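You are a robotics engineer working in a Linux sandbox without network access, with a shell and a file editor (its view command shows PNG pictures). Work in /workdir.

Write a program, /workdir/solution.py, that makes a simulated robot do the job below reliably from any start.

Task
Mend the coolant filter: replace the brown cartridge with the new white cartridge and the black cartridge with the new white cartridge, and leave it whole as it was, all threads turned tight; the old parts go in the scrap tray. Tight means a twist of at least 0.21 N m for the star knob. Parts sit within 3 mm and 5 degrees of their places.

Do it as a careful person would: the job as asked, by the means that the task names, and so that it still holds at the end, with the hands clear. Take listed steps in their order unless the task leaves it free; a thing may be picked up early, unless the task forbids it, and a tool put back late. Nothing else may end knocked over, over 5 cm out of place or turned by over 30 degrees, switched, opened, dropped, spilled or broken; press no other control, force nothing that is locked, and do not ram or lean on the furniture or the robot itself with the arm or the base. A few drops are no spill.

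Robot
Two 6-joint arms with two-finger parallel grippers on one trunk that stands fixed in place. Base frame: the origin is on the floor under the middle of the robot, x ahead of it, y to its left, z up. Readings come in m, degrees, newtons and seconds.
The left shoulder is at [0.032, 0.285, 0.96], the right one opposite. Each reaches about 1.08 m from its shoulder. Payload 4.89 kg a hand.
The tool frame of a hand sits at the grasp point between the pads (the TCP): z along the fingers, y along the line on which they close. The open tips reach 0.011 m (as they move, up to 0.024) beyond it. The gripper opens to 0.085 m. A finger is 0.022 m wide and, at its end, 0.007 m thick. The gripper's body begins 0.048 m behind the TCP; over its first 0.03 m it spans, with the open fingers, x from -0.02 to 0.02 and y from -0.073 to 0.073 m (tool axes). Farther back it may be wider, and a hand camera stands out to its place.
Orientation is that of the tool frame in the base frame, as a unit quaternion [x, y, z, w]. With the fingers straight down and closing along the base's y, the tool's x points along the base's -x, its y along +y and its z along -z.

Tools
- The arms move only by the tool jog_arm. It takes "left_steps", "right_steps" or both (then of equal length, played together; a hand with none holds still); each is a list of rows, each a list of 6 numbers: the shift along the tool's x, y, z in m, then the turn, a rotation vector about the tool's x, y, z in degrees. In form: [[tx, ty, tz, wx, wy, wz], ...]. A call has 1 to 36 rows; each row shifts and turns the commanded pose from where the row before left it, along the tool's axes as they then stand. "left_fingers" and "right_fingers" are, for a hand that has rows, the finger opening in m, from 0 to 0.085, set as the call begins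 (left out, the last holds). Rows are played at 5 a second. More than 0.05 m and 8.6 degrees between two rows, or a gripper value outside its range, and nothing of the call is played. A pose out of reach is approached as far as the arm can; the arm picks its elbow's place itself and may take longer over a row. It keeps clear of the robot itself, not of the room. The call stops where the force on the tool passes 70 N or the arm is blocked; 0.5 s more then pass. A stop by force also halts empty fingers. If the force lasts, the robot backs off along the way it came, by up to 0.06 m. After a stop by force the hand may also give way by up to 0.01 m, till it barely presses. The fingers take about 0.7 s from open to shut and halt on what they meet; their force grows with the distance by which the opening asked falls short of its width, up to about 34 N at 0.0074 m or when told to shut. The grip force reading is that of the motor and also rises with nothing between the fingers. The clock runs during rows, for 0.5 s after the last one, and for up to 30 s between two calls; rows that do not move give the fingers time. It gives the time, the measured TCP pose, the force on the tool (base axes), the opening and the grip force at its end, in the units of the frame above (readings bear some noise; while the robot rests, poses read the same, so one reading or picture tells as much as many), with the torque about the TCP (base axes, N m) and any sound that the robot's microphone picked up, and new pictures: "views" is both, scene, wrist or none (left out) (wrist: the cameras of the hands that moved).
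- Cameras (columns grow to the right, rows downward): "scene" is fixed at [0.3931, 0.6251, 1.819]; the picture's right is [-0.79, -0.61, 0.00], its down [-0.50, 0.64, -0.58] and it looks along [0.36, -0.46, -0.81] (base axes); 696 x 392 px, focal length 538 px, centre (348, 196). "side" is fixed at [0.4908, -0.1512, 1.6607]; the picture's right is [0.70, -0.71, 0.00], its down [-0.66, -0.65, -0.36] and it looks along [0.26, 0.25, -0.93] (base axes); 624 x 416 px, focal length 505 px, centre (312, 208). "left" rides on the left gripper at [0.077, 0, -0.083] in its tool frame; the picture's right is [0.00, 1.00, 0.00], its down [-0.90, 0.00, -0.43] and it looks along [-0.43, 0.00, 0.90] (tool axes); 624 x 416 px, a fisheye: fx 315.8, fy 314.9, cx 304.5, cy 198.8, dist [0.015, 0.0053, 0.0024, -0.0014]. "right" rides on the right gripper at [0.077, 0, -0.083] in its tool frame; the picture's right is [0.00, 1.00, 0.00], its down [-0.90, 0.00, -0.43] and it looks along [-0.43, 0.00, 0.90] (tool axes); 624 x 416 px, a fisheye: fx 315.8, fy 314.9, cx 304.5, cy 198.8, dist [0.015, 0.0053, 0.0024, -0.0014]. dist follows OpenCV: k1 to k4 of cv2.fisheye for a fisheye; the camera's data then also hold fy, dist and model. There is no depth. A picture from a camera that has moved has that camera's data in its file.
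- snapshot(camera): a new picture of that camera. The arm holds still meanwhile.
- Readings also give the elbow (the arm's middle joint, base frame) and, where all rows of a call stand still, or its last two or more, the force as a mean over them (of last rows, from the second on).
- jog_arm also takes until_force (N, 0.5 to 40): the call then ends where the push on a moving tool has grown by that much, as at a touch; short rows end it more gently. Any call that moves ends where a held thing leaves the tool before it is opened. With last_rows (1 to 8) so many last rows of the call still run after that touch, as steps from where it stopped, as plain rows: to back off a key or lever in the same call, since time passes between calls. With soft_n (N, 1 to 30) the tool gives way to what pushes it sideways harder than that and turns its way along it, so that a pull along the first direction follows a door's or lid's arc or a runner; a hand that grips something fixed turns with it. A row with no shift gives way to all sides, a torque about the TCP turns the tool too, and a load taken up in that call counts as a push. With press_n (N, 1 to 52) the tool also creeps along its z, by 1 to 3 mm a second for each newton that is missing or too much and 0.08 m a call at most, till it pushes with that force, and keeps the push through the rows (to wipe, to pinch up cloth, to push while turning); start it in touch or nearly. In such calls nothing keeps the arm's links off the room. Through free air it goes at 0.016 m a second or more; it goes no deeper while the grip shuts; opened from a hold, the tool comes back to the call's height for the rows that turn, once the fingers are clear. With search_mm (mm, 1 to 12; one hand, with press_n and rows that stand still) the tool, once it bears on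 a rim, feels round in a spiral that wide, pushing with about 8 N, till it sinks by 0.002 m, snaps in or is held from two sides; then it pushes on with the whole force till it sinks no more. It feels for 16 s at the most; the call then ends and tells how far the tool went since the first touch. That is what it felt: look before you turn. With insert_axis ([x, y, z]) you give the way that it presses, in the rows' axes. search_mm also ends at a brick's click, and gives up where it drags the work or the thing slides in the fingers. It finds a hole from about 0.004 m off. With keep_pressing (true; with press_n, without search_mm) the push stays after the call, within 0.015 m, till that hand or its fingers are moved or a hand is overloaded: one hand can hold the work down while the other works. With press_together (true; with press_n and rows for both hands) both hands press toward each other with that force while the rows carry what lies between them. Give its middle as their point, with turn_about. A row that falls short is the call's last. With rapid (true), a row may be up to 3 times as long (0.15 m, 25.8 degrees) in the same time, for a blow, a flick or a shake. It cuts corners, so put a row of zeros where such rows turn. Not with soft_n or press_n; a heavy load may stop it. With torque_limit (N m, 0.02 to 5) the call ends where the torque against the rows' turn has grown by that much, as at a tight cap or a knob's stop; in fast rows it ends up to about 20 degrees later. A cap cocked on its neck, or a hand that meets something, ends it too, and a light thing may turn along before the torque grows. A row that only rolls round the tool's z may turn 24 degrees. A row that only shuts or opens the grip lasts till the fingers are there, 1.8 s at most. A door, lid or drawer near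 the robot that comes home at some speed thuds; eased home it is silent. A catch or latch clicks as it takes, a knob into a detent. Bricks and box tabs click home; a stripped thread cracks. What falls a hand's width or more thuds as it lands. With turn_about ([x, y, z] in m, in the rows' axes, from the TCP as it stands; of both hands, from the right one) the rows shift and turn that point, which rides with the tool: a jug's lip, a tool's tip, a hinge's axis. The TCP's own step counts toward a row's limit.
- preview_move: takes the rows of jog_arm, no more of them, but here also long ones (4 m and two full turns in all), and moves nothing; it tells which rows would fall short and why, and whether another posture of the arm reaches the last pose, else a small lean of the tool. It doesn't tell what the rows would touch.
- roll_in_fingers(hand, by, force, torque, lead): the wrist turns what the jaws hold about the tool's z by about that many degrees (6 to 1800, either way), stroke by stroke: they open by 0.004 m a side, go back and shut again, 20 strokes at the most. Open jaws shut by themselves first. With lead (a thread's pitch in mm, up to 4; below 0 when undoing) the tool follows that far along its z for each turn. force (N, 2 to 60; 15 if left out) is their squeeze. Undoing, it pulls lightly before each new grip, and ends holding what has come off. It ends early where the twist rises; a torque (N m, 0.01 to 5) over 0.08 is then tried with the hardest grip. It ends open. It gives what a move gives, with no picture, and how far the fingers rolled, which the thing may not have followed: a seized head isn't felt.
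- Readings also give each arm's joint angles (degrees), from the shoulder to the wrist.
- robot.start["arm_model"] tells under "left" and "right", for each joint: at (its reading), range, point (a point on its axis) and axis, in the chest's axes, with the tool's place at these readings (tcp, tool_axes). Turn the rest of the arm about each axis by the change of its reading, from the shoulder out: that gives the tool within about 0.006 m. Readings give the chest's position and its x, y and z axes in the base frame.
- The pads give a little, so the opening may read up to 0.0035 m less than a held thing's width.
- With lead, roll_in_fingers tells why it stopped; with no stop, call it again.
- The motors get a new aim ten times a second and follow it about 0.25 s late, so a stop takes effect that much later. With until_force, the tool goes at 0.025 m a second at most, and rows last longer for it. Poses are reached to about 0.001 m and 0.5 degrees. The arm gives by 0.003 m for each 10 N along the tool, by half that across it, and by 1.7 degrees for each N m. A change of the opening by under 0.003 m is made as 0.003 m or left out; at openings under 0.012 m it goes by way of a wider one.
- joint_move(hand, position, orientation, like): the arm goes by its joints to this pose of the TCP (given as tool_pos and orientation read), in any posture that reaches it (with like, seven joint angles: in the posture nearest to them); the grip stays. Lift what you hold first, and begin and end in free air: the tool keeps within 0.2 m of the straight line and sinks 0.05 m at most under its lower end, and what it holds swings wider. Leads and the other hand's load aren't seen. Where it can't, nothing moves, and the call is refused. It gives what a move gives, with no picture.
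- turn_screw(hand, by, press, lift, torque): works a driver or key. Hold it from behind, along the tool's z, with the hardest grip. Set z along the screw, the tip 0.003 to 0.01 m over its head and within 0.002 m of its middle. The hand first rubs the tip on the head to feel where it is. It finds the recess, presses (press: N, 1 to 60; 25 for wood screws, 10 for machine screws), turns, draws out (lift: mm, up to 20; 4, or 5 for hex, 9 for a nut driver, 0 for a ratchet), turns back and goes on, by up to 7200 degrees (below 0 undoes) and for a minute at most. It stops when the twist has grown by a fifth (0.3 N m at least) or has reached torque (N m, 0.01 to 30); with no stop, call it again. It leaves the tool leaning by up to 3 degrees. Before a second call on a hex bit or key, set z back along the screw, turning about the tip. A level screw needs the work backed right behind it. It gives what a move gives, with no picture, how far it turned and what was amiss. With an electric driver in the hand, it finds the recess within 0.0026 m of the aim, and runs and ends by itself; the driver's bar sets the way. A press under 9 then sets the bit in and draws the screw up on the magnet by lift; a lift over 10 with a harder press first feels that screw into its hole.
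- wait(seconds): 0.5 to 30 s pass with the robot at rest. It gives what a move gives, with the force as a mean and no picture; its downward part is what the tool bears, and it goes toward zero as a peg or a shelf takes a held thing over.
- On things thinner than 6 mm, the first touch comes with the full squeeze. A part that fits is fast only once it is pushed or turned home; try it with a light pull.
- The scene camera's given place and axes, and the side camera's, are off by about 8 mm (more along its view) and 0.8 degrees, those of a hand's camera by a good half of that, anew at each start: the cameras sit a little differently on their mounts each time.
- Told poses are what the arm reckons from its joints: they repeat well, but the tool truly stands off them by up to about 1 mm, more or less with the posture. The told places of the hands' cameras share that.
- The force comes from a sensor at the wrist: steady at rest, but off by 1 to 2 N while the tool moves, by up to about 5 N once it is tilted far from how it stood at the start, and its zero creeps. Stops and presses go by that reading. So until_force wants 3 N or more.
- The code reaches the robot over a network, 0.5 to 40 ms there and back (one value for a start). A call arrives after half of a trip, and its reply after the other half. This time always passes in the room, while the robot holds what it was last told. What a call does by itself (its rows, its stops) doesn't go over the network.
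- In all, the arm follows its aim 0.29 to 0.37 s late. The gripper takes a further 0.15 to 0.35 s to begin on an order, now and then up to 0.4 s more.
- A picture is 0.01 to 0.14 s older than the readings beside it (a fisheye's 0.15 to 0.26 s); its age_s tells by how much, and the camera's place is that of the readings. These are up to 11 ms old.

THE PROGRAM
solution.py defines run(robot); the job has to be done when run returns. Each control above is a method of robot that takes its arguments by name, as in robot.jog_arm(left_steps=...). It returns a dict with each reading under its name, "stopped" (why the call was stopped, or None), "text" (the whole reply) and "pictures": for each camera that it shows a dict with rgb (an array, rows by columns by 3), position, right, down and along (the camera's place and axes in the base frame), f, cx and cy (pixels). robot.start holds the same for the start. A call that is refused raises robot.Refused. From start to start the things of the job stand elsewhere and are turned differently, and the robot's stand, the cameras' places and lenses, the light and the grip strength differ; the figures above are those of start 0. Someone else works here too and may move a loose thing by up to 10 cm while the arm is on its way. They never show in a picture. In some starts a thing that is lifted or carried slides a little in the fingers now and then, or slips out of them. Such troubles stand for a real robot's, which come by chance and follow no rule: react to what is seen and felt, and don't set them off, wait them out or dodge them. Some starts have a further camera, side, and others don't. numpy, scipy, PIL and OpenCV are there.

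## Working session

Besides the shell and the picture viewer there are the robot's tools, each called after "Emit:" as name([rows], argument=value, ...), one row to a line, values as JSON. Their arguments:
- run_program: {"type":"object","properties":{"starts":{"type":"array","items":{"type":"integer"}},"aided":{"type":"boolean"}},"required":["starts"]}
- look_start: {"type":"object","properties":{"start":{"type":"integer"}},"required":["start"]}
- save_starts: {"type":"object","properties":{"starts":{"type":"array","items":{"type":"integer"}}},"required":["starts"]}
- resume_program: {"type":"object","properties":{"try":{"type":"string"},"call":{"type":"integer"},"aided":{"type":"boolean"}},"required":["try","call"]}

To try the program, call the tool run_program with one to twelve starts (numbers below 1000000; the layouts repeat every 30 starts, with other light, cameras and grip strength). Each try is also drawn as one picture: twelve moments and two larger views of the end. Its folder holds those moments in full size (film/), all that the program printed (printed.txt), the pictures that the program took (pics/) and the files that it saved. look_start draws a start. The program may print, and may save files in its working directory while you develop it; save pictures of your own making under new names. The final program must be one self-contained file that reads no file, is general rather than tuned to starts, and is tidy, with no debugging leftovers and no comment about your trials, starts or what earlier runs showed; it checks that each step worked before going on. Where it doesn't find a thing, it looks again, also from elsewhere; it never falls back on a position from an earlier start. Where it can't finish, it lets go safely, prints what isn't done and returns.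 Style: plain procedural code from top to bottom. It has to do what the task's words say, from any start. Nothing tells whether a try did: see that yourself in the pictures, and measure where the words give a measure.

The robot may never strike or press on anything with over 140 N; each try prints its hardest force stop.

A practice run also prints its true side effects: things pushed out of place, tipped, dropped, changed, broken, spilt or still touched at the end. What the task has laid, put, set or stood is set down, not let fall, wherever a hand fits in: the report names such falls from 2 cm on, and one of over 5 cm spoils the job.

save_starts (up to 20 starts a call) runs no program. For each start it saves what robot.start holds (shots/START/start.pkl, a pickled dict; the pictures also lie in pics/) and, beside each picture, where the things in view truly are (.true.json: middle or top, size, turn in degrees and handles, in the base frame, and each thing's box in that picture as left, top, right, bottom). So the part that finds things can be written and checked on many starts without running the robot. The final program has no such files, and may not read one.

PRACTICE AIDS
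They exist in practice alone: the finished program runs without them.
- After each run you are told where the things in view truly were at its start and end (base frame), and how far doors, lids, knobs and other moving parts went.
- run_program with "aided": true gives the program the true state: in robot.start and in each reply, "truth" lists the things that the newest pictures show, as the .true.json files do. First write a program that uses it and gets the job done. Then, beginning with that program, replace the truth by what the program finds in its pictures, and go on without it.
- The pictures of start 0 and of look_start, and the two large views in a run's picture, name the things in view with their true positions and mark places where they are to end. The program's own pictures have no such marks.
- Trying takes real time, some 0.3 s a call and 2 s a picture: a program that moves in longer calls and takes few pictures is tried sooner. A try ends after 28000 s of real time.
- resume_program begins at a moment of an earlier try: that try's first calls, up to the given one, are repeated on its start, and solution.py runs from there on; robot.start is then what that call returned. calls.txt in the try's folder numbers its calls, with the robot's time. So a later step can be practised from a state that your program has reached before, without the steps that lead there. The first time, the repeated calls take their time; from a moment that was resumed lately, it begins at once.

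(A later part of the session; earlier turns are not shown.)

```bash
cd /workdir; cat > tab.py <<'E'
import json,glob,pickle,numpy as np
for s in range(30):
    d=pickle.load(open(f'shots/{s}/start.pkl','rb'))
    th={}
    for f in sorted(glob.glob(f'shots/{s}/pics/*.true.json')):
        for t in json.load(open(f))['things']:
            if 'centre' in t: th[(t['name'],tuple(t['centre']))]=t
    print('---',s,list(d['pictures']),d['left_tool_pos'],d['right_tool_pos'],d['chest position'], 'scene',d['pictures']['scene']['position'])
    for k,t in sorted(th.items()): print('   ',t['name'],t['centre'],t['size'],t['yaw'],t['foot_top_z'])
E
python3 tab.py
```

```text
--- 0 ['scene', 'right', 'left', 'side'] [0.5281, 0.1882, 1.0708] [0.6371, -0.2771, 1.0388] [-0.0001, -0.0, 0.9599] scene [0.3931 0.6251 1.819 ]
    cartridge stand [0.776, 0.241, 0.749] [0.08, 0.15, 0.018] -122.0 [0.74, 0.758]
    filter housing [0.799, 0.016, 0.793] [0.2, 0.11, 0.107] -64.0 [0.74, 0.846]
    filter lid [0.799, 0.016, 0.835] [0.17, 0.058, 0.026] -64.0 [0.822, 0.848]
    scrap tray [0.758, -0.207, 0.759] [0.13, 0.18, 0.038] -89.0 [0.74, 0.777]
    star knob [0.767, 0.081, 0.848] [0.032, 0.028, 0.031] -64.0 [0.832, 0.863]
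    star knob [0.831, -0.049, 0.848] [0.032, 0.028, 0.031] -64.0 [0.832, 0.863]
    white cartridge [0.743, 0.261, 0.788] [0.042, 0.042, 0.082] -122.0 [0.747, 0.829]
    white cartridge [0.808, 0.221, 0.788] [0.042, 0.042, 0.082] -122.0 [0.747, 0.829]
--- 1 ['scene', 'right', 'left', 'side'] [0.6081, 0.2578, 1.1124] [0.5872, -0.2525, 1.0686] [0.0, -0.0, 0.9602] scene [0.9911 0.8496 1.7263]
    cartridge stand [0.796, 0.275, 0.749] [0.08, 0.15, 0.018] -121.0 [0.74, 0.758]
    filter housing [0.868, 0.011, 0.793] [0.2, 0.11, 0.107] -65.0 [0.74, 0.846]
    filter lid [0.868, 0.011, 0.835] [0.17, 0.058, 0.026] -65.0 [0.822, 0.848]
    scrap tray [0.855, -0.209, 0.759] [0.13, 0.18, 0.038] -84.0 [0.74, 0.777]
    star knob [0.838, 0.076, 0.848] [0.032, 0.028, 0.031] -65.0 [0.832, 0.863]
    star knob [0.898, -0.054, 0.848] [0.032, 0.028, 0.031] -65.0 [0.832, 0.863]
    white cartridge [0.763, 0.295, 0.788] [0.042, 0.042, 0.082] -121.0 [0.747, 0.829]
    white cartridge [0.828, 0.256, 0.788] [0.042, 0.042, 0.082] -121.0 [0.747, 0.829]
--- 2 ['scene', 'right', 'left', 'side'] [0.6702, 0.2732, 1.0358] [0.7156, -0.3021, 1.0157] [-0.0002, -0.0, 0.9601] scene [0.7195 0.6155 1.3961]
    blue hose plug [0.678, 0.51, 0.747] [0.015, 0.015, 0.048] 170.0 [0.74, 0.755]
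    blue hose plug [0.734, 0.51, 0.747] [0.015, 0.015, 0.048] 170.0 [0.74, 0.755]
    blue hose plug [0.79, 0.51, 0.747] [0.015, 0.015, 0.048] 170.0 [0.74, 0.755]
    blue hose plug [0.846, 0.51, 0.747] [0.015, 0.015, 0.048] 170.0 [0.74, 0.755]
    cartridge stand [0.829, 0.241, 0.749] [0.08, 0.15, 0.018] -103.0 [0.74, 0.758]
    filter housing [0.855, 0.031, 0.793] [0.2, 0.11, 0.107] -70.0 [0.74, 0.846]
    filter lid [0.855, 0.031, 0.835] [0.17, 0.058, 0.026] -70.0 [0.822, 0.848]
    scrap tray [0.796, -0.208, 0.759] [0.13, 0.18, 0.038] -99.0 [0.74, 0.777]
    star knob [0.83, 0.099, 0.848] [0.032, 0.028, 0.031] -70.0 [0.832, 0.863]
    star knob [0.879, -0.036, 0.848] [0.032, 0.028, 0.031] -70.0 [0.832, 0.863]
    white cartridge [0.792, 0.25, 0.788] [0.042, 0.042, 0.082] -103.0 [0.747, 0.829]
    white cartridge [0.866, 0.232, 0.788] [0.042, 0.042, 0.082] -103.0 [0.747, 0.829]
    yellow hose plug [0.706, 0.51, 0.747] [0.015, 0.015, 0.048] 170.0 [0.74, 0.755]
    yellow hose plug [0.762, 0.51, 0.747] [0.015, 0.015, 0.048] 170.0 [0.74, 0.755]
    yellow hose plug [0.818, 0.51, 0.747] [0.015, 0.015, 0.048] 170.0 [0.74, 0.755]
--- 3 ['scene', 'right', 'left', 'side'] [0.5826, 0.3007, 1.0848] [0.5437, -0.1355, 1.0377] [0.0, 0.0002, 0.9599] scene [ 0.8908 -0.6923  1.802 ]
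    blue hose plug [0.628, 0.51, 0.747] [0.015, 0.015, 0.048] 170.0 [0.74, 0.755]
    blue hose plug [0.684, 0.51, 0.747] [0.015, 0.015, 0.048] 170.0 [0.74, 0.755]
    blue hose plug [0.74, 0.51, 0.747] [0.015, 0.015, 0.048] 170.0 [0.74, 0.755]
    cartridge stand [0.836, 0.262, 0.749] [0.08, 0.15, 0.018] -81.0 [0.74, 0.758]
    filter housing [0.712, 0.049, 0.793] [0.2, 0.11, 0.107] -34.0 [0.74, 0.846]
    filter lid [0.712, 0.049, 0.835] [0.17, 0.058, 0.026] -34.0 [0.822, 0.848]
    scrap tray [0.715, -0.148, 0.759] [0.13, 0.18, 0.038] -84.0 [0.74, 0.777]
    star knob [0.652, 0.09, 0.848] [0.032, 0.028, 0.031] -34.0 [0.832, 0.863]
    star knob [0.772, 0.009, 0.848] [0.032, 0.028, 0.031] -34.0 [0.832, 0.863]
    white cartridge [0.799, 0.256, 0.788] [0.042, 0.042, 0.082] -81.0 [0.747, 0.829]
    white cartridge [0.874, 0.268, 0.788] [0.042, 0.042, 0.082] -81.0 [0.747, 0.829]
    yellow hose plug [0.656, 0.51, 0.747] [0.015, 0.015, 0.048] 170.0 [0.74, 0.755]
    yellow hose plug [0.712, 0.51, 0.747] [0.015, 0.015, 0.048] 170.0 [0.74, 0.755]
    yellow hose plug [0.768, 0.51, 0.747] [0.015, 0.015, 0.048] 170.0 [0.74, 0.755]
--- 4 ['scene', 'right', 'left', 'side'] [0.5906, 0.3237, 1.0209] [0.5328, -0.1748, 1.0867] [0.0, 0.0001, 0.9599] scene [0.4666 0.7643 1.8157]
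    blue hose plug [0.678, 0.56, 0.747] [0.015, 0.015, 0.048] 170.0 [0.74, 0.755]
    blue hose plug [0.734, 0.56, 0.747] [0.015, 0.015, 0.048] 170.0 [0.74, 0.755]
    blue hose plug [0.79, 0.56, 0.747] [0.015, 0.015, 0.048] 170.0 [0.74, 0.755]
    blue hose plug [0.846, 0.56, 0.747] [0.015, 0.015, 0.048] 170.0 [0.74, 0.755]
    cartridge stand [0.809, 0.299, 0.749] [0.08, 0.15, 0.018] -107.0 [0.74, 0.758]
    filter housing [0.823, 0.066, 0.793] [0.2, 0.11, 0.107] -89.0 [0.74, 0.846]
    filter lid [0.823, 0.066, 0.835] [0.17, 0.058, 0.026] -89.0 [0.822, 0.848]
    star knob [0.822, 0.138, 0.848] [0.032, 0.028, 0.031] -89.0 [0.832, 0.863]
    star knob [0.825, -0.006, 0.848] [0.032, 0.028, 0.031] -89.0 [0.832, 0.863]
    white cartridge [0.773, 0.31, 0.788] [0.042, 0.042, 0.082] -107.0 [0.747, 0.829]
    white cartridge [0.846, 0.288, 0.788] [0.042, 0.042, 0.082] -107.0 [0.747, 0.829]
    yellow hose plug [0.706, 0.56, 0.747] [0.015, 0.015, 0.048] 170.0 [0.74, 0.755]
    yellow hose plug [0.762, 0.56, 0.747] [0.015, 0.015, 0.048] 170.0 [0.74, 0.755]
    yellow hose plug [0.818, 0.56, 0.747] [0.015, 0.015, 0.048] 170.0 [0.74, 0.755]
--- 5 ['scene', 'right', 'left', 'side'] [0.5146, 0.2224, 1.1104] [0.537, -0.1621, 1.0706] [0.0, 0.0, 0.9601] scene [0.4117 0.6173 1.395 ]
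    filter housing [0.891, 0.084, 0.793] [0.2, 0.11, 0.107] -100.0 [0.74, 0.846]
    filter lid [0.891, 0.084, 0.835] [0.17, 0.058, 0.026] -100.0 [0.822, 0.848]
    star knob [0.878, 0.013, 0.848] [0.032, 0.028, 0.031] -100.0 [0.832, 0.863]
    star knob [0.903, 0.155, 0.848] [0.032, 0.028, 0.031] -100.0 [0.832, 0.863]
    white cartridge [0.864, 0.333, 0.788] [0.042, 0.042, 0.082] -117.0 [0.747, 0.829]
    white cartridge [0.932, 0.299, 0.788] [0.042, 0.042, 0.082] -117.0 [0.747, 0.829]
--- 6 ['scene', 'right', 'left', 'side'] [0.5545, 0.2613, 1.1145] [0.6502, -0.221, 1.0172] [-0.0002, 0.0, 0.96] scene [0.5492 0.6677 1.3802]
    blue hose plug [0.578, 0.51, 0.747] [0.015, 0.015, 0.048] 170.0 [0.74, 0.755]
    cartridge stand [0.795, 0.271, 0.749] [0.08, 0.15, 0.018] -99.0 [0.74, 0.758]
    coolant filter leaflet [0.97, -0.03, 0.873] [0.42, 0.193, 0.265] -92.0 [0.74, 1.005]
    filter housing [0.7, 0.036, 0.793] [0.2, 0.11, 0.107] -121.0 [0.74, 0.846]
    filter lid [0.7, 0.036, 0.835] [0.17, 0.058, 0.026] -121.0 [0.822, 0.848]
    scrap tray [0.737, -0.2, 0.759] [0.13, 0.18, 0.038] -96.0 [0.74, 0.777]
    star knob [0.662, -0.025, 0.848] [0.032, 0.028, 0.031] -121.0 [0.832, 0.863]
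    star knob [0.737, 0.097, 0.848] [0.032, 0.028, 0.031] -121.0 [0.832, 0.863]
    white cartridge [0.757, 0.277, 0.788] [0.042, 0.042, 0.082] -99.0 [0.747, 0.829]
    white cartridge [0.832, 0.265, 0.788] [0.042, 0.042, 0.082] -99.0 [0.747, 0.829]
    yellow hose plug [0.606, 0.51, 0.747] [0.015, 0.015, 0.048] 170.0 [0.74, 0.755]
--- 7 ['scene', 'right', 'left', 'side'] [0.5137, 0.2245, 1.0658] [0.5808, -0.2545, 1.1013] [-0.0, 0.0002, 0.9602] scene [ 0.6445 -0.5114  1.5616]
    filter housing [0.865, 0.005, 0.793] [0.2, 0.11, 0.107] -69.0 [0.74, 0.846]
    filter lid [0.865, 0.005, 0.835] [0.17, 0.058, 0.026] -69.0 [0.822, 0.848]
    scrap tray [0.812, -0.196, 0.759] [0.13, 0.18, 0.038] -89.0 [0.74, 0.777]
    star knob [0.84, 0.072, 0.848] [0.032, 0.028, 0.031] -69.0 [0.832, 0.863]
    star knob [0.891, -0.063, 0.848] [0.032, 0.028, 0.031] -69.0 [0.832, 0.863]
    white cartridge [0.811, 0.225, 0.788] [0.042, 0.042, 0.082] -111.0 [0.747, 0.829]
    white cartridge [0.882, 0.198, 0.788] [0.042, 0.042, 0.082] -111.0 [0.747, 0.829]
--- 8 ['scene', 'right', 'left', 'side'] [0.639, 0.2984, 1.0598] [0.5664, -0.2089, 1.0358] [0.0001, -0.0001, 0.9599] scene [ 0.5485 -0.5224  1.4281]
    blue hose plug [0.628, 0.51, 0.747] [0.015, 0.015, 0.048] 170.0 [0.74, 0.755]
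    blue hose plug [0.684, 0.51, 0.747] [0.015, 0.015, 0.048] 170.0 [0.74, 0.755]
    blue hose plug [0.74, 0.51, 0.747] [0.015, 0.015, 0.048] 170.0 [0.74, 0.755]
    blue hose plug [0.796, 0.51, 0.747] [0.015, 0.015, 0.048] 170.0 [0.74, 0.755]
    cartridge stand [0.78, 0.272, 0.749] [0.08, 0.15, 0.018] -102.0 [0.74, 0.758]
    filter housing [0.853, 0.062, 0.793] [0.2, 0.11, 0.107] -106.0 [0.74, 0.846]
    filter lid [0.853, 0.062, 0.835] [0.17, 0.058, 0.026] -106.0 [0.822, 0.848]
    scrap tray [0.817, -0.17, 0.759] [0.13, 0.18, 0.038] -96.0 [0.74, 0.777]
    star knob [0.833, -0.007, 0.848] [0.032, 0.028, 0.031] -106.0 [0.832, 0.863]
    star knob [0.874, 0.131, 0.848] [0.032, 0.028, 0.031] -106.0 [0.832, 0.863]
    white cartridge [0.743, 0.28, 0.788] [0.042, 0.042, 0.082] -102.0 [0.747, 0.829]
    white cartridge [0.817, 0.264, 0.788] [0.042, 0.042, 0.082] -102.0 [0.747, 0.829]
    yellow hose plug [0.656, 0.51, 0.747] [0.015, 0.015, 0.048] 170.0 [0.74, 0.755]
    yellow hose plug [0.712, 0.51, 0.747] [0.015, 0.015, 0.048] 170.0 [0.74, 0.755]
    yellow hose plug [0.768, 0.51, 0.747] [0.015, 0.015, 0.048] 170.0 [0.74, 0.755]
--- 9 ['scene', 'right', 'left', 'side'] [0.5438, 0.2951, 1.093] [0.6728, -0.3273, 1.0235] [0.0001, 0.0, 0.96] scene [ 0.4116 -0.3931  1.6073]
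    blue hose plug [0.578, 0.46, 0.747] [0.015, 0.015, 0.048] 170.0 [0.74, 0.755]
    blue hose plug [0.634, 0.46, 0.747] [0.015, 0.015, 0.048] 170.0 [0.74, 0.755]
    blue hose plug [0.69, 0.46, 0.747] [0.015, 0.015, 0.048] 170.0 [0.74, 0.755]
    blue hose plug [0.746, 0.46, 0.747] [0.015, 0.015, 0.048] 170.0 [0.74, 0.755]
    cartridge stand [0.749, 0.211, 0.749] [0.08, 0.15, 0.018] -116.0 [0.74, 0.758]
    filter housing [0.784, 0.005, 0.793] [0.2, 0.11, 0.107] -77.0 [0.74, 0.846]
    filter lid [0.784, 0.005, 0.835] [0.17, 0.058, 0.026] -77.0 [0.822, 0.848]
    scrap tray [0.654, -0.213, 0.759] [0.13, 0.18, 0.038] -84.0 [0.74, 0.777]
    star knob [0.768, 0.076, 0.848] [0.032, 0.028, 0.031] -77.0 [0.832, 0.863]
    star knob [0.8, -0.065, 0.848] [0.032, 0.028, 0.031] -77.0 [0.832, 0.863]
    white cartridge [0.715, 0.228, 0.788] [0.042, 0.042, 0.082] -116.0 [0.747, 0.829]
    white cartridge [0.783, 0.194, 0.788] [0.042, 0.042, 0.082] -116.0 [0.747, 0.829]
    yellow hose plug [0.606, 0.46, 0.747] [0.015, 0.015, 0.048] 170.0 [0.74, 0.755]
    yellow hose plug [0.662, 0.46, 0.747] [0.015, 0.015, 0.048] 170.0 [0.74, 0.755]
    yellow hose plug [0.718, 0.46, 0.747] [0.015, 0.015, 0.048] 170.0 [0.74, 0.755]
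--- 10 ['scene', 'right', 'left', 'side'] [0.5905, 0.3593, 1.0761] [0.5488, -0.1147, 1.0503] [0.0001, -0.0002, 0.9599] scene [0.2142 0.6004 1.3362]
    blue hose plug [0.578, 0.56, 0.747] [0.015, 0.015, 0.048] 170.0 [0.74, 0.755]
    blue hose plug [0.634, 0.56, 0.747] [0.015, 0.015, 0.048] 170.0 [0.74, 0.755]
    blue hose plug [0.69, 0.56, 0.747] [0.015, 0.015, 0.048] 170.0 [0.74, 0.755]
    blue hose plug [0.746, 0.56, 0.747] [0.015, 0.015, 0.048] 170.0 [0.74, 0.755]
    cartridge stand [0.729, 0.313, 0.749] [0.08, 0.15, 0.018] -64.0 [0.74, 0.758]
    filter housing [0.692, 0.096, 0.793] [0.2, 0.11, 0.107] -33.0 [0.74, 0.846]
    filter lid [0.692, 0.096, 0.835] [0.17, 0.058, 0.026] -33.0 [0.822, 0.848]
    scrap tray [0.664, -0.148, 0.759] [0.13, 0.18, 0.038] -104.0 [0.74, 0.777]
    star knob [0.631, 0.135, 0.848] [0.032, 0.028, 0.031] -33.0 [0.832, 0.863]
    star knob [0.753, 0.057, 0.848] [0.032, 0.028, 0.031] -33.0 [0.832, 0.863]
    white cartridge [0.695, 0.297, 0.788] [0.042, 0.042, 0.082] -64.0 [0.747, 0.829]
    white cartridge [0.763, 0.33, 0.788] [0.042, 0.042, 0.082] -64.0 [0.747, 0.829]
    yellow hose plug [0.606, 0.56, 0.747] [0.015, 0.015, 0.048] 170.0 [0.74, 0.755]
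    yellow hose plug [0.662, 0.56, 0.747] [0.015, 0.015, 0.048] 170.0 [0.74, 0.755]
    yellow hose plug [0.718, 0.56, 0.747] [0.015, 0.015, 0.048] 170.0 [0.74, 0.755]
--- 11 ['scene', 'right', 'left', 'side'] [0.5064, 0.2407, 1.1177] [0.5712, -0.1742, 1.0493] [0.0001, -0.0, 0.9599] scene [0.4964 0.5938 1.5112]
    filter housing [0.83, 0.078, 0.793] [0.2, 0.11, 0.107] -117.0 [0.74, 0.846]
    filter lid [0.83, 0.078, 0.835] [0.17, 0.058, 0.026] -117.0 [0.822, 0.848]
    scrap tray [0.703, -0.143, 0.759] [0.13, 0.18, 0.038] -97.0 [0.74, 0.777]
    star knob [0.798, 0.013, 0.848] [0.032, 0.028, 0.031] -117.0 [0.832, 0.863]
    star knob [0.863, 0.142, 0.848] [0.032, 0.028, 0.031] -117.0 [0.832, 0.863]
    white cartridge [0.805, 0.332, 0.788] [0.042, 0.042, 0.082] -80.0 [0.747, 0.829]
    white cartridge [0.88, 0.346, 0.788] [0.042, 0.042, 0.082] -80.0 [0.747, 0.829]
--- 12 ['scene', 'right', 'left', 'side'] [0.6398, 0.1829, 1.0145] [0.6749, -0.3162, 1.0403] [-0.0001, -0.0001, 0.96] scene [ 0.891  -0.6445  1.3992]
    blue hose plug [0.628, 0.46, 0.747] [0.015, 0.015, 0.048] 170.0 [0.74, 0.755]
    blue hose plug [0.684, 0.46, 0.747] [0.015, 0.015, 0.048] 170.0 [0.74, 0.755]
    blue hose plug [0.74, 0.46, 0.747] [0.015, 0.015, 0.048] 170.0 [0.74, 0.755]
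    blue hose plug [0.796, 0.46, 0.747] [0.015, 0.015, 0.048] 170.0 [0.74, 0.755]
    cartridge stand [0.777, 0.148, 0.749] [0.08, 0.15, 0.018] -94.0 [0.74, 0.758]
    filter housing [0.733, -0.035, 0.793] [0.2, 0.11, 0.107] -53.0 [0.74, 0.846]
    filter lid [0.733, -0.035, 0.835] [0.17, 0.058, 0.026] -53.0 [0.822, 0.848]
    scrap tray [0.756, -0.251, 0.759] [0.13, 0.18, 0.038] -77.0 [0.74, 0.777]
    star knob [0.69, 0.023, 0.848] [0.032, 0.028, 0.031] -53.0 [0.832, 0.863]
    star knob [0.776, -0.093, 0.848] [0.032, 0.028, 0.031] -53.0 [0.832, 0.863]
    white cartridge [0.74, 0.151, 0.788] [0.042, 0.042, 0.082] -94.0 [0.747, 0.829]
    white cartridge [0.815, 0.146, 0.788] [0.042, 0.042, 0.082] -94.0 [0.747, 0.829]
    yellow hose plug [0.656, 0.46, 0.747] [0.015, 0.015, 0.048] 170.0 [0.74, 0.755]
    yellow hose plug [0.712, 0.46, 0.747] [0.015, 0.015, 0.048] 170.0 [0.74, 0.755]
    yellow hose plug [0.768, 0.46, 0.747] [0.015, 0.015, 0.048] 170.0 [0.74, 0.755]
--- 13 ['scene', 'right', 'left', 'side'] [0.6077, 0.3381, 1.0605] [0.608, -0.1959, 1.123] [0.0002, -0.0001, 0.9599] scene [1.0242 0.4164 1.5514]
    blue hose plug [0.578, 0.51, 0.747] [0.015, 0.015, 0.048] 170.0 [0.74, 0.755]
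    blue hose plug [0.634, 0.51, 0.747] [0.015, 0.015, 0.048] 170.0 [0.74, 0.755]
    blue hose plug [0.69, 0.51, 0.747] [0.015, 0.015, 0.048] 170.0 [0.74, 0.755]
    blue hose plug [0.746, 0.51, 0.747] [0.015, 0.015, 0.048] 170.0 [0.74, 0.755]
    cartridge stand [0.789, 0.289, 0.749] [0.08, 0.15, 0.018] -79.0 [0.74, 0.758]
    filter housing [0.705, 0.016, 0.793] [0.2, 0.11, 0.107] -95.0 [0.74, 0.846]
    filter lid [0.705, 0.016, 0.835] [0.17, 0.058, 0.026] -95.0 [0.822, 0.848]
    star knob [0.699, -0.056, 0.848] [0.032, 0.028, 0.031] -95.0 [0.832, 0.863]
    star knob [0.712, 0.087, 0.848] [0.032, 0.028, 0.031] -95.0 [0.832, 0.863]
< truncated lines 174-226 >
...ge [0.723, 0.297, 0.788] [0.042, 0.042, 0.082] -64.0 [0.747, 0.829]
    white cartridge [0.792, 0.33, 0.788] [0.042, 0.042, 0.082] -64.0 [0.747, 0.829]
--- 18 ['scene', 'right', 'left', 'side'] [0.5988, 0.3145, 1.0778] [0.6317, -0.2029, 1.053] [-0.0, -0.0, 0.9598] scene [0.6304 0.5629 1.5295]
    blue hose plug [0.628, 0.51, 0.747] [0.015, 0.015, 0.048] 170.0 [0.74, 0.755]
    blue hose plug [0.684, 0.51, 0.747] [0.015, 0.015, 0.048] 170.0 [0.74, 0.755]
    blue hose plug [0.74, 0.51, 0.747] [0.015, 0.015, 0.048] 170.0 [0.74, 0.755]
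    blue hose plug [0.796, 0.51, 0.747] [0.015, 0.015, 0.048] 170.0 [0.74, 0.755]
    cartridge stand [0.836, 0.246, 0.749] [0.08, 0.15, 0.018] -64.0 [0.74, 0.758]
    filter housing [0.795, 0.019, 0.793] [0.2, 0.11, 0.107] -110.0 [0.74, 0.846]
    filter lid [0.795, 0.019, 0.835] [0.17, 0.058, 0.026] -110.0 [0.822, 0.848]
    scrap tray [0.717, -0.214, 0.759] [0.13, 0.18, 0.038] -97.0 [0.74, 0.777]
    star knob [0.771, -0.049, 0.848] [0.032, 0.028, 0.031] -110.0 [0.832, 0.863]
    star knob [0.82, 0.086, 0.848] [0.032, 0.028, 0.031] -110.0 [0.832, 0.863]
    white cartridge [0.802, 0.229, 0.788] [0.042, 0.042, 0.082] -64.0 [0.747, 0.829]
    white cartridge [0.87, 0.263, 0.788] [0.042, 0.042, 0.082] -64.0 [0.747, 0.829]
    yellow hose plug [0.656, 0.51, 0.747] [0.015, 0.015, 0.048] 170.0 [0.74, 0.755]
    yellow hose plug [0.712, 0.51, 0.747] [0.015, 0.015, 0.048] 170.0 [0.74, 0.755]
    yellow hose plug [0.768, 0.51, 0.747] [0.015, 0.015, 0.048] 170.0 [0.74, 0.755]
--- 19 ['scene', 'right', 'left', 'side'] [0.6578, 0.2486, 1.0556] [0.5764, -0.2998, 1.0157] [-0.0, 0.0001, 0.9601] scene [ 0.6374 -0.5499  1.517 ]
    blue hose plug [0.628, 0.46, 0.747] [0.015, 0.015, 0.048] 170.0 [0.74, 0.755]
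    blue hose plug [0.684, 0.46, 0.747] [0.015, 0.015, 0.048] 170.0 [0.74, 0.755]
    blue hose plug [0.74, 0.46, 0.747] [0.015, 0.015, 0.048] 170.0 [0.74, 0.755]
    blue hose plug [0.796, 0.46, 0.747] [0.015, 0.015, 0.048] 170.0 [0.74, 0.755]
    cartridge stand [0.771, 0.231, 0.749] [0.08, 0.15, 0.018] -71.0 [0.74, 0.758]
    filter housing [0.828, -0.015, 0.793] [0.2, 0.11, 0.107] -55.0 [0.74, 0.846]
    filter lid [0.828, -0.015, 0.835] [0.17, 0.058, 0.026] -55.0 [0.822, 0.848]
    scrap tray [0.786, -0.244, 0.759] [0.13, 0.18, 0.038] -83.0 [0.74, 0.777]
    star knob [0.787, 0.045, 0.848] [0.032, 0.028, 0.031] -55.0 [0.832, 0.863]
    star knob [0.869, -0.074, 0.848] [0.032, 0.028, 0.031] -55.0 [0.832, 0.863]
    white cartridge [0.735, 0.218, 0.788] [0.042, 0.042, 0.082] -71.0 [0.747, 0.829]
    white cartridge [0.807, 0.243, 0.788] [0.042, 0.042, 0.082] -71.0 [0.747, 0.829]
    yellow hose plug [0.656, 0.46, 0.747] [0.015, 0.015, 0.048] 170.0 [0.74, 0.755]
    yellow hose plug [0.712, 0.46, 0.747] [0.015, 0.015, 0.048] 170.0 [0.74, 0.755]
    yellow hose plug [0.768, 0.46, 0.747] [0.015, 0.015, 0.048] 170.0 [0.74, 0.755]
--- 20 ['scene', 'right', 'left', 'side'] [0.5948, 0.2223, 1.108] [0.6758, -0.3015, 1.0627] [0.0001, 0.0001, 0.9598] scene [0.8197 0.3807 1.5819]
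    blue hose plug [0.628, 0.41, 0.747] [0.015, 0.015, 0.048] 170.0 [0.74, 0.755]
    blue hose plug [0.684, 0.41, 0.747] [0.015, 0.015, 0.048] 170.0 [0.74, 0.755]
    blue hose plug [0.74, 0.41, 0.747] [0.015, 0.015, 0.048] 170.0 [0.74, 0.755]
    cartridge stand [0.789, 0.176, 0.749] [0.08, 0.15, 0.018] -114.0 [0.74, 0.758]
    filter housing [0.761, -0.1, 0.793] [0.2, 0.11, 0.107] -59.0 [0.74, 0.846]
    filter lid [0.761, -0.1, 0.835] [0.17, 0.058, 0.026] -59.0 [0.822, 0.848]
    scrap tray [0.791, -0.306, 0.759] [0.13, 0.18, 0.038] -96.0 [0.74, 0.777]
    star knob [0.724, -0.038, 0.848] [0.032, 0.028, 0.031] -59.0 [0.832, 0.863]
    star knob [0.797, -0.162, 0.848] [0.032, 0.028, 0.031] -59.0 [0.832, 0.863]
    white cartridge [0.755, 0.191, 0.788] [0.042, 0.042, 0.082] -114.0 [0.747, 0.829]
    white cartridge [0.824, 0.161, 0.788] [0.042, 0.042, 0.082] -114.0 [0.747, 0.829]
    yellow hose plug [0.656, 0.41, 0.747] [0.015, 0.015, 0.048] 170.0 [0.74, 0.755]
    yellow hose plug [0.712, 0.41, 0.747] [0.015, 0.015, 0.048] 170.0 [0.74, 0.755]
    yellow hose plug [0.768, 0.41, 0.747] [0.015, 0.015, 0.048] 170.0 [0.74, 0.755]
--- 21 ['scene', 'right', 'left', 'side'] [0.5766, 0.3275, 1.0629] [0.6253, -0.3064, 1.0622] [-0.0001, 0.0, 0.9601] scene [0.5214 0.4863 1.5716]
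    blue hose plug [0.678, 0.51, 0.747] [0.015, 0.015, 0.048] 170.0 [0.74, 0.755]
    blue hose plug [0.734, 0.51, 0.747] [0.015, 0.015, 0.048] 170.0 [0.74, 0.755]
    blue hose plug [0.79, 0.51, 0.747] [0.015, 0.015, 0.048] 170.0 [0.74, 0.755]
    cartridge stand [0.827, 0.216, 0.749] [0.08, 0.15, 0.018] -86.0 [0.74, 0.758]
    filter housing [0.867, 0.013, 0.793] [0.2, 0.11, 0.107] -104.0 [0.74, 0.846]
    filter lid [0.867, 0.013, 0.835] [0.17, 0.058, 0.026] -104.0 [0.822, 0.848]
    scrap tray [0.798, -0.183, 0.759] [0.13, 0.18, 0.038] -88.0 [0.74, 0.777]
    star knob [0.849, -0.057, 0.848] [0.032, 0.028, 0.031] -104.0 [0.832, 0.863]
    star knob [0.884, 0.083, 0.848] [0.032, 0.028, 0.031] -104.0 [0.832, 0.863]
    white cartridge [0.789, 0.213, 0.788] [0.042, 0.042, 0.082] -86.0 [0.747, 0.829]
    white cartridge [0.865, 0.219, 0.788] [0.042, 0.042, 0.082] -86.0 [0.747, 0.829]
    yellow hose plug [0.706, 0.51, 0.747] [0.015, 0.015, 0.048] 170.0 [0.74, 0.755]
    yellow hose plug [0.762, 0.51, 0.747] [0.015, 0.015, 0.048] 170.0 [0.74, 0.755]
    yellow hose plug [0.818, 0.51, 0.747] [0.015, 0.015, 0.048] 170.0 [0.74, 0.755]
--- 22 ['scene', 'right', 'left', 'side'] [0.6802, 0.387, 1.0588] [0.608, -0.1697, 1.0262] [0.0, 0.0, 0.9599] scene [1.1018 0.3934 1.5746]
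    blue hose plug [0.678, 0.56, 0.747] [0.015, 0.015, 0.048] 170.0 [0.74, 0.755]
    blue hose plug [0.734, 0.56, 0.747] [0.015, 0.015, 0.048] 170.0 [0.74, 0.755]
    blue hose plug [0.79, 0.56, 0.747] [0.015, 0.015, 0.048] 170.0 [0.74, 0.755]
    blue hose plug [0.846, 0.56, 0.747] [0.015, 0.015, 0.048] 170.0 [0.74, 0.755]
    cartridge stand [0.809, 0.332, 0.749] [0.08, 0.15, 0.018] -74.0 [0.74, 0.758]
    filter housing [0.783, 0.055, 0.793] [0.2, 0.11, 0.107] -55.0 [0.74, 0.846]
    filter lid [0.783, 0.055, 0.835] [0.17, 0.058, 0.026] -55.0 [0.822, 0.848]
    scrap tray [0.836, -0.148, 0.759] [0.13, 0.18, 0.038] -93.0 [0.74, 0.777]
    star knob [0.742, 0.114, 0.848] [0.032, 0.028, 0.031] -55.0 [0.832, 0.863]
    star knob [0.824, -0.004, 0.848] [0.032, 0.028, 0.031] -55.0 [0.832, 0.863]
    white cartridge [0.773, 0.321, 0.788] [0.042, 0.042, 0.082] -74.0 [0.747, 0.829]
    white cartridge [0.846, 0.342, 0.788] [0.042, 0.042, 0.082] -74.0 [0.747, 0.829]
    yellow hose plug [0.706, 0.56, 0.747] [0.015, 0.015, 0.048] 170.0 [0.74, 0.755]
    yellow hose plug [0.762, 0.56, 0.747] [0.015, 0.015, 0.048] 170.0 [0.74, 0.755]
    yellow hose plug [0.818, 0.56, 0.747] [0.015, 0.015, 0.048] 170.0 [0.74, 0.755]
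--- 23 ['scene', 'right', 'left', 'side'] [0.657, 0.4219, 1.077] [0.6552, -0.188, 1.0539] [0.0001, -0.0, 0.96] scene [0.9915 0.5788 1.5472]
    blue hose plug [0.578, 0.56, 0.747] [0.015, 0.015, 0.048] 170.0 [0.74, 0.755]
    blue hose plug [0.634, 0.56, 0.747] [0.015, 0.015, 0.048] 170.0 [0.74, 0.755]
    blue hose plug [0.69, 0.56, 0.747] [0.015, 0.015, 0.048] 170.0 [0.74, 0.755]
    blue hose plug [0.746, 0.56, 0.747] [0.015, 0.015, 0.048] 170.0 [0.74, 0.755]
    cartridge stand [0.753, 0.264, 0.749] [0.08, 0.15, 0.018] -117.0 [0.74, 0.758]
    filter housing [0.764, 0.06, 0.793] [0.2, 0.11, 0.107] -78.0 [0.74, 0.846]
    filter lid [0.764, 0.06, 0.835] [0.17, 0.058, 0.026] -78.0 [0.822, 0.848]
    scrap tray [0.689, -0.147, 0.759] [0.13, 0.18, 0.038] -88.0 [0.74, 0.777]
    star knob [0.749, 0.131, 0.848] [0.032, 0.028, 0.031] -78.0 [0.832, 0.863]
    star knob [0.78, -0.01, 0.848] [0.032, 0.028, 0.031] -78.0 [0.832, 0.863]
    white cartridge [0.719, 0.282, 0.788] [0.042, 0.042, 0.082] -117.0 [0.747, 0.829]
    white cartridge [0.787, 0.247, 0.788] [0.042, 0.042, 0.082] -117.0 [0.747, 0.829]
    yellow hose plug [0.606, 0.56, 0.747] [0.015, 0.015, 0.048] 170.0 [0.74, 0.755]
    yellow hose plug [0.662, 0.56, 0.747] [0.015, 0.015, 0.048] 170.0 [0.74, 0.755]
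    yellow hose plug [0.718, 0.56, 0.747] [0.015, 0.015, 0.048] 170.0 [0.74, 0.755]
--- 24 ['scene', 'right', 'left', 'side'] [0.562, 0.2067, 1.1061] [0.6406, -0.1914, 1.0282] [0.0001, -0.0001, 0.96] scene [0.5367 0.5393 1.4327]
    blue hose plug [0.578, 0.46, 0.747] [0.015, 0.015, 0.048] 170.0 [0.74, 0.755]
    blue hose plug [0.634, 0.46, 0.747] [0.015, 0.015, 0.048] 170.0 [0.74, 0.755]
    cartridge stand [0.725, 0.21, 0.749] [0.08, 0.15, 0.018] -87.0 [0.74, 0.758]
    coolant filter leaflet [0.967, -0.052, 0.873] [0.42, 0.193, 0.265] -93.0 [0.74, 1.005]
    filter housing [0.731, 0.006, 0.793] [0.2, 0.11, 0.107] -53.0 [0.74, 0.846]
    filter lid [0.731, 0.006, 0.835] [0.17, 0.058, 0.026] -53.0 [0.822, 0.848]
    scrap tray [0.707, -0.219, 0.759] [0.13, 0.18, 0.038] -90.0 [0.74, 0.777]
    star knob [0.687, 0.064, 0.848] [0.032, 0.028, 0.031] -53.0 [0.832, 0.863]
    star knob [0.774, -0.051, 0.848] [0.032, 0.028, 0.031] -53.0 [0.832, 0.863]
    white cartridge [0.687, 0.208, 0.788] [0.042, 0.042, 0.082] -87.0 [0.747, 0.829]
    white cartridge [0.763, 0.212, 0.788] [0.042, 0.042, 0.082] -87.0 [0.747, 0.829]
    yellow hose plug [0.606, 0.46, 0.747] [0.015, 0.015, 0.048] 170.0 [0.74, 0.755]
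--- 25 ['scene', 'right', 'left', 'side'] [0.6014, 0.2777, 1.0898] [0.5177, -0.2151, 1.0761] [0.0, -0.0002, 0.9598] scene [ 0.2925 -0.8344  1.6281]
    blue hose plug [0.678, 0.46, 0.747] [0.015, 0.015, 0.048] 170.0 [0.74, 0.755]
    blue hose plug [0.734, 0.46, 0.747] [0.015, 0.015, 0.048] 170.0 [0.74, 0.755]
    blue hose plug [0.79, 0.46, 0.747] [0.015, 0.015, 0.048] 170.0 [0.74, 0.755]
    cartridge stand [0.825, 0.217, 0.749] [0.08, 0.15, 0.018] -79.0 [0.74, 0.758]
    filter housing [0.813, 0.02, 0.793] [0.2, 0.11, 0.107] -37.0 [0.74, 0.846]
    filter lid [0.813, 0.02, 0.835] [0.17, 0.058, 0.026] -37.0 [0.822, 0.848]
    scrap tray [0.764, -0.226, 0.759] [0.13, 0.18, 0.038] -56.0 [0.74, 0.777]
    star knob [0.756, 0.063, 0.848] [0.032, 0.028, 0.031] -37.0 [0.832, 0.863]
    star knob [0.87, -0.024, 0.848] [0.032, 0.028, 0.031] -37.0 [0.832, 0.863]
    white cartridge [0.788, 0.21, 0.788] [0.042, 0.042, 0.082] -79.0 [0.747, 0.829]
    white cartridge [0.863, 0.224, 0.788] [0.042, 0.042, 0.082] -79.0 [0.747, 0.829]
    yellow hose plug [0.706, 0.46, 0.747] [0.015, 0.015, 0.048] 170.0 [0.74, 0.755]
    yellow hose plug [0.762, 0.46, 0.747] [0.015, 0.015, 0.048] 170.0 [0.74, 0.755]
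    yellow hose plug [0.818, 0.46, 0.747] [0.015, 0.015, 0.048] 170.0 [0.74, 0.755]
--- 26 ['scene', 'right', 'left', 'side'] [0.5168, 0.2173, 1.0945] [0.6677, -0.2688, 1.0309] [0.0001, 0.0002, 0.96] scene [ 0.5564 -0.7476  1.3937]
    blue hose plug [0.678, 0.41, 0.747] [0.015, 0.015, 0.048] 170.0 [0.74, 0.755]
    filter housing [0.871, -0.077, 0.793] [0.2, 0.11, 0.107] -51.0 [0.74, 0.846]
    filter lid [0.871, -0.077, 0.835] [0.17, 0.058, 0.026] -51.0 [0.822, 0.848]
    scrap tray [0.807, -0.279, 0.759] [0.13, 0.18, 0.038] -96.0 [0.74, 0.777]
    star knob [0.826, -0.021, 0.848] [0.032, 0.028, 0.031] -51.0 [0.832, 0.863]
    star knob [0.916, -0.134, 0.848] [0.032, 0.028, 0.031] -51.0 [0.832, 0.863]
    white cartridge [0.833, 0.15, 0.788] [0.042, 0.042, 0.082] -95.0 [0.747, 0.829]
    white cartridge [0.908, 0.143, 0.788] [0.042, 0.042, 0.082] -95.0 [0.747, 0.829]
    yellow hose plug [0.706, 0.41, 0.747] [0.015, 0.015, 0.048] 170.0 [0.74, 0.755]
--- 27 ['scene', 'right', 'left', 'side'] [0.6769, 0.3361, 1.0884] [0.588, -0.2472, 1.1046] [-0.0001, -0.0, 0.9601] scene [0.7073 0.7082 1.3878]
    blue hose plug [0.728, 0.46, 0.747] [0.015, 0.015, 0.048] 170.0 [0.74, 0.755]
    blue hose plug [0.784, 0.46, 0.747] [0.015, 0.015, 0.048] 170.0 [0.74, 0.755]
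    blue hose plug [0.84, 0.46, 0.747] [0.015, 0.015, 0.048] 170.0 [0.74, 0.755]
    blue hose plug [0.896, 0.46, 0.747] [0.015, 0.015, 0.048] 170.0 [0.74, 0.755]
    cartridge stand [0.884, 0.218, 0.749] [0.08, 0.15, 0.018] -86.0 [0.74, 0.758]
    filter housing [0.797, 0.005, 0.793] [0.2, 0.11, 0.107] -94.0 [0.74, 0.846]
    filter lid [0.797, 0.005, 0.835] [0.17, 0.058, 0.026] -94.0 [0.822, 0.848]
    scrap tray [0.84, -0.214, 0.759] [0.13, 0.18, 0.038] -92.0 [0.74, 0.777]
    star knob [0.792, -0.067, 0.848] [0.032, 0.028, 0.031] -94.0 [0.832, 0.863]
    star knob [0.803, 0.077, 0.848] [0.032, 0.028, 0.031] -94.0 [0.832, 0.863]
    white cartridge [0.846, 0.215, 0.788] [0.042, 0.042, 0.082] -86.0 [0.747, 0.829]
    white cartridge [0.922, 0.221, 0.788] [0.042, 0.042, 0.082] -86.0 [0.747, 0.829]
    yellow hose plug [0.756, 0.46, 0.747] [0.015, 0.015, 0.048] 170.0 [0.74, 0.755]
    yellow hose plug [0.812, 0.46, 0.747] [0.015, 0.015, 0.048] 170.0 [0.74, 0.755]
    yellow hose plug [0.868, 0.46, 0.747] [0.015, 0.015, 0.048] 170.0 [0.74, 0.755]
--- 28 ['scene', 'right', 'left', 'side'] [0.5754, 0.2254, 1.0857] [0.5959, -0.2118, 1.1175] [-0.0001, 0.0001, 0.9599] scene [ 0.5227 -0.572   1.4637]
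    filter housing [0.797, 0.011, 0.793] [0.2, 0.11, 0.107] -65.0 [0.74, 0.846]
    filter lid [0.797, 0.011, 0.835] [0.17, 0.058, 0.026] -65.0 [0.822, 0.848]
    scrap tray [0.851, -0.21, 0.759] [0.13, 0.18, 0.038] -79.0 [0.74, 0.777]
    star knob [0.767, 0.076, 0.848] [0.032, 0.028, 0.031] -65.0 [0.832, 0.863]
    star knob [0.827, -0.054, 0.848] [0.032, 0.028, 0.031] -65.0 [0.832, 0.863]
    white cartridge [0.887, 0.279, 0.788] [0.042, 0.042, 0.082] -100.0 [0.747, 0.829]
    white cartridge [0.962, 0.267, 0.788] [0.042, 0.042, 0.082] -100.0 [0.747, 0.829]
--- 29 ['scene', 'right', 'left', 'side'] [0.6899, 0.3651, 1.0712] [0.6198, -0.2003, 1.0174] [0.0, 0.0, 0.9597] scene [0.6479 0.7296 1.371 ]
    blue hose plug [0.728, 0.51, 0.747] [0.015, 0.015, 0.048] 170.0 [0.74, 0.755]
    blue hose plug [0.784, 0.51, 0.747] [0.015, 0.015, 0.048] 170.0 [0.74, 0.755]
    blue hose plug [0.84, 0.51, 0.747] [0.015, 0.015, 0.048] 170.0 [0.74, 0.755]
    blue hose plug [0.896, 0.51, 0.747] [0.015, 0.015, 0.048] 170.0 [0.74, 0.755]
    cartridge stand [0.894, 0.207, 0.749] [0.08, 0.15, 0.018] -92.0 [0.74, 0.758]
    filter housing [0.842, 0.034, 0.793] [0.2, 0.11, 0.107] -141.0 [0.74, 0.846]
    filter lid [0.842, 0.034, 0.835] [0.17, 0.058, 0.026] -141.0 [0.822, 0.848]
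    scrap tray [0.875, -0.188, 0.759] [0.13, 0.18, 0.038] -93.0 [0.74, 0.777]
    star knob [0.786, -0.011, 0.848] [0.032, 0.028, 0.031] -141.0 [0.832, 0.863]
    star knob [0.898, 0.079, 0.848] [0.032, 0.028, 0.031] -141.0 [0.832, 0.863]
    white cartridge [0.856, 0.208, 0.788] [0.042, 0.042, 0.082] -92.0 [0.747, 0.829]
    white cartridge [0.932, 0.206, 0.788] [0.042, 0.042, 0.082] -92.0 [0.747, 0.829]
    yellow hose plug [0.756, 0.51, 0.747] [0.015, 0.015, 0.048] 170.0 [0.74, 0.755]
    yellow hose plug [0.812, 0.51, 0.747] [0.015, 0.015, 0.048] 170.0 [0.74, 0.755]
    yellow hose plug [0.868, 0.51, 0.747] [0.015, 0.015, 0.048] 170.0 [0.74, 0.755]
```

```bash
cd /workdir; mkdir -p v; python3 -c "
from PIL import Image
for k in range(5):
    W=Image.new('RGB',(696*2,392*3))
    for i in range(6):
        W.paste(Image.open(f'shots/{k*6+i}/pics/000_scene.png'),((i%2)*696,(i//2)*392))
    W.save(f'v/scene{k}.png')
"
```

```text
(no output)
```

View /workdir/v/scene0.png

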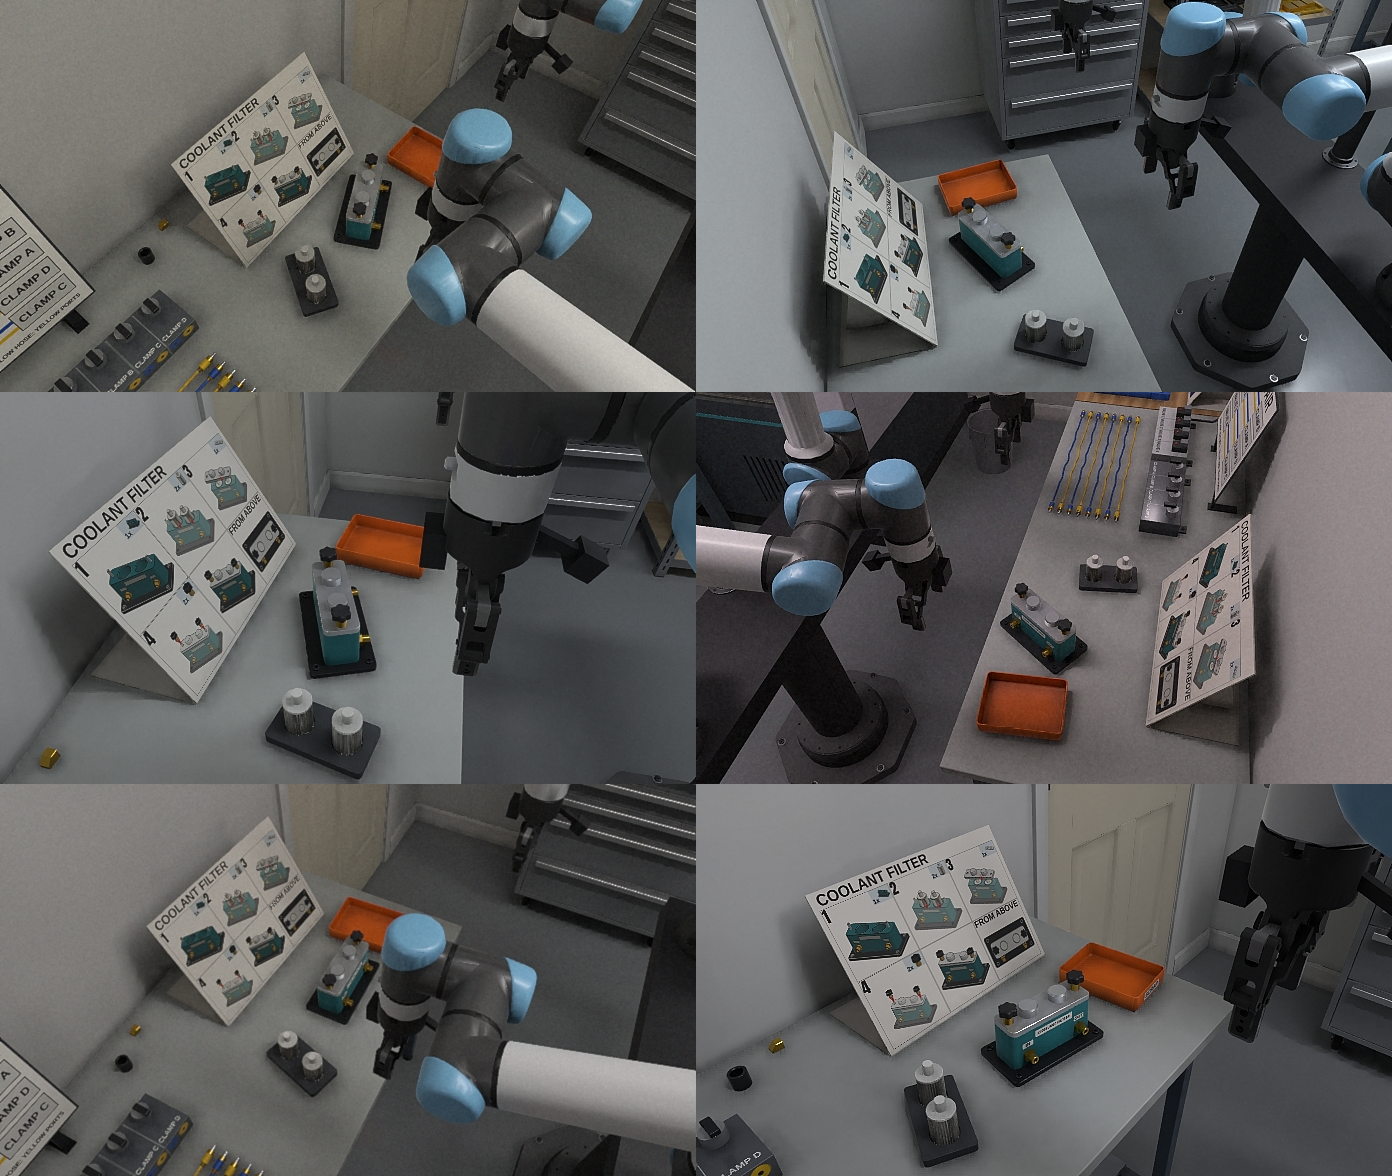

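```bash
cd /workdir; cat > tab.py <<'E'
import json,glob,pickle,numpy as np
for s in range(30):
    d=pickle.load(open(f'shots/{s}/start.pkl','rb'))
    th={}
    for f in sorted(glob.glob(f'shots/{s}/pics/*.true.json')):
        for t in json.load(open(f))['things']:
            if 'centre' in t: th[t['name']]=t
    o=f'{s} {len(d["pictures"])} '
    for n in ['filter housing','cartridge stand','scrap tray','coolant filter leaflet']:
        o+= f"| {th[n]['centre'][0]:.3f} {th[n]['centre'][1]:.3f} {th[n]['yaw']:.0f} " if n in th else '| -              '
    print(o, set(th)-{'filter housing','cartridge stand','scrap tray','coolant filter leaflet','star knob','white cartridge','filter lid','blue hose plug','yellow hose plug'})
E
python3 tab.py
```

```text
0 4 | 0.799 0.016 -64 | 0.776 0.241 -122 | 0.758 -0.207 -89 | -               set()
1 4 | 0.868 0.011 -65 | 0.796 0.275 -121 | 0.855 -0.209 -84 | -               set()
2 4 | 0.855 0.031 -70 | 0.829 0.241 -103 | 0.796 -0.208 -99 | -               set()
3 4 | 0.712 0.049 -34 | 0.836 0.262 -81 | 0.715 -0.148 -84 | -               set()
4 4 | 0.823 0.066 -89 | 0.809 0.299 -107 | -              | -               set()
5 4 | 0.891 0.084 -100 | -              | -              | -               set()
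6 4 | 0.700 0.036 -121 | 0.795 0.271 -99 | 0.737 -0.200 -96 | 0.970 -0.030 -92  set()
7 4 | 0.865 0.005 -69 | -              | 0.812 -0.196 -89 | -               set()
8 4 | 0.853 0.062 -106 | 0.780 0.272 -102 | 0.817 -0.170 -96 | -               set()
9 4 | 0.784 0.005 -77 | 0.749 0.211 -116 | 0.654 -0.213 -84 | -               set()
10 4 | 0.692 0.096 -33 | 0.729 0.313 -64 | 0.664 -0.148 -104 | -               set()
11 4 | 0.830 0.078 -117 | -              | 0.703 -0.143 -97 | -               set()
12 4 | 0.733 -0.035 -53 | 0.777 0.148 -94 | 0.756 -0.251 -77 | -               set()
13 4 | 0.705 0.016 -95 | 0.789 0.289 -79 | -              | -               set()
14 4 | 0.746 -0.084 -49 | -              | 0.744 -0.304 -102 | -               set()
15 4 | 0.859 0.007 -66 | -              | 0.867 -0.207 -80 | -               set()
16 4 | 0.813 0.045 -83 | 0.908 0.248 -116 | 0.853 -0.162 -97 | -               set()
17 4 | 0.695 0.087 -93 | -              | 0.803 -0.122 -101 | -               set()
18 4 | 0.795 0.019 -110 | 0.836 0.246 -64 | 0.717 -0.214 -97 | -               set()
19 4 | 0.828 -0.015 -55 | 0.771 0.231 -71 | 0.786 -0.244 -83 | -               set()
20 4 | 0.761 -0.100 -59 | 0.789 0.176 -114 | 0.791 -0.306 -96 | -               set()
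21 4 | 0.867 0.013 -104 | 0.827 0.216 -86 | 0.798 -0.183 -88 | -               set()
22 4 | 0.783 0.055 -55 | 0.809 0.332 -74 | 0.836 -0.148 -93 | -               set()
23 4 | 0.764 0.060 -78 | 0.753 0.264 -117 | 0.689 -0.147 -88 | -               set()
24 4 | 0.731 0.006 -53 | 0.725 0.210 -87 | 0.707 -0.219 -90 | 0.967 -0.052 -93  set()
25 4 | 0.813 0.020 -37 | 0.825 0.217 -79 | 0.764 -0.226 -56 | -               set()
26 4 | 0.871 -0.077 -51 | -              | 0.807 -0.279 -96 | -               set()
27 4 | 0.797 0.005 -94 | 0.884 0.218 -86 | 0.840 -0.214 -92 | -               set()
28 4 | 0.797 0.011 -65 | -              | 0.851 -0.210 -79 | -               set()
29 4 | 0.842 0.034 -141 | 0.894 0.207 -92 | 0.875 -0.188 -93 | -               set()
```

```bash
cd /workdir; python3 -c "
from PIL import Image
a=Image.open('shots/5/pics/000_scene.png').crop((100,30,500,390)).resize((1400,1260),Image.LANCZOS); a.save('v/a.png')
for k in range(5):
    W=Image.new('RGB',(624*2,416*3))
    for i in range(6):
        W.paste(Image.open(f'shots/{k*6+i}/pics/000_side.png'),((i%2)*624,(i//2)*416))
    W.save(f'v/side{k}.png')
"
```

```text
(no output)
```

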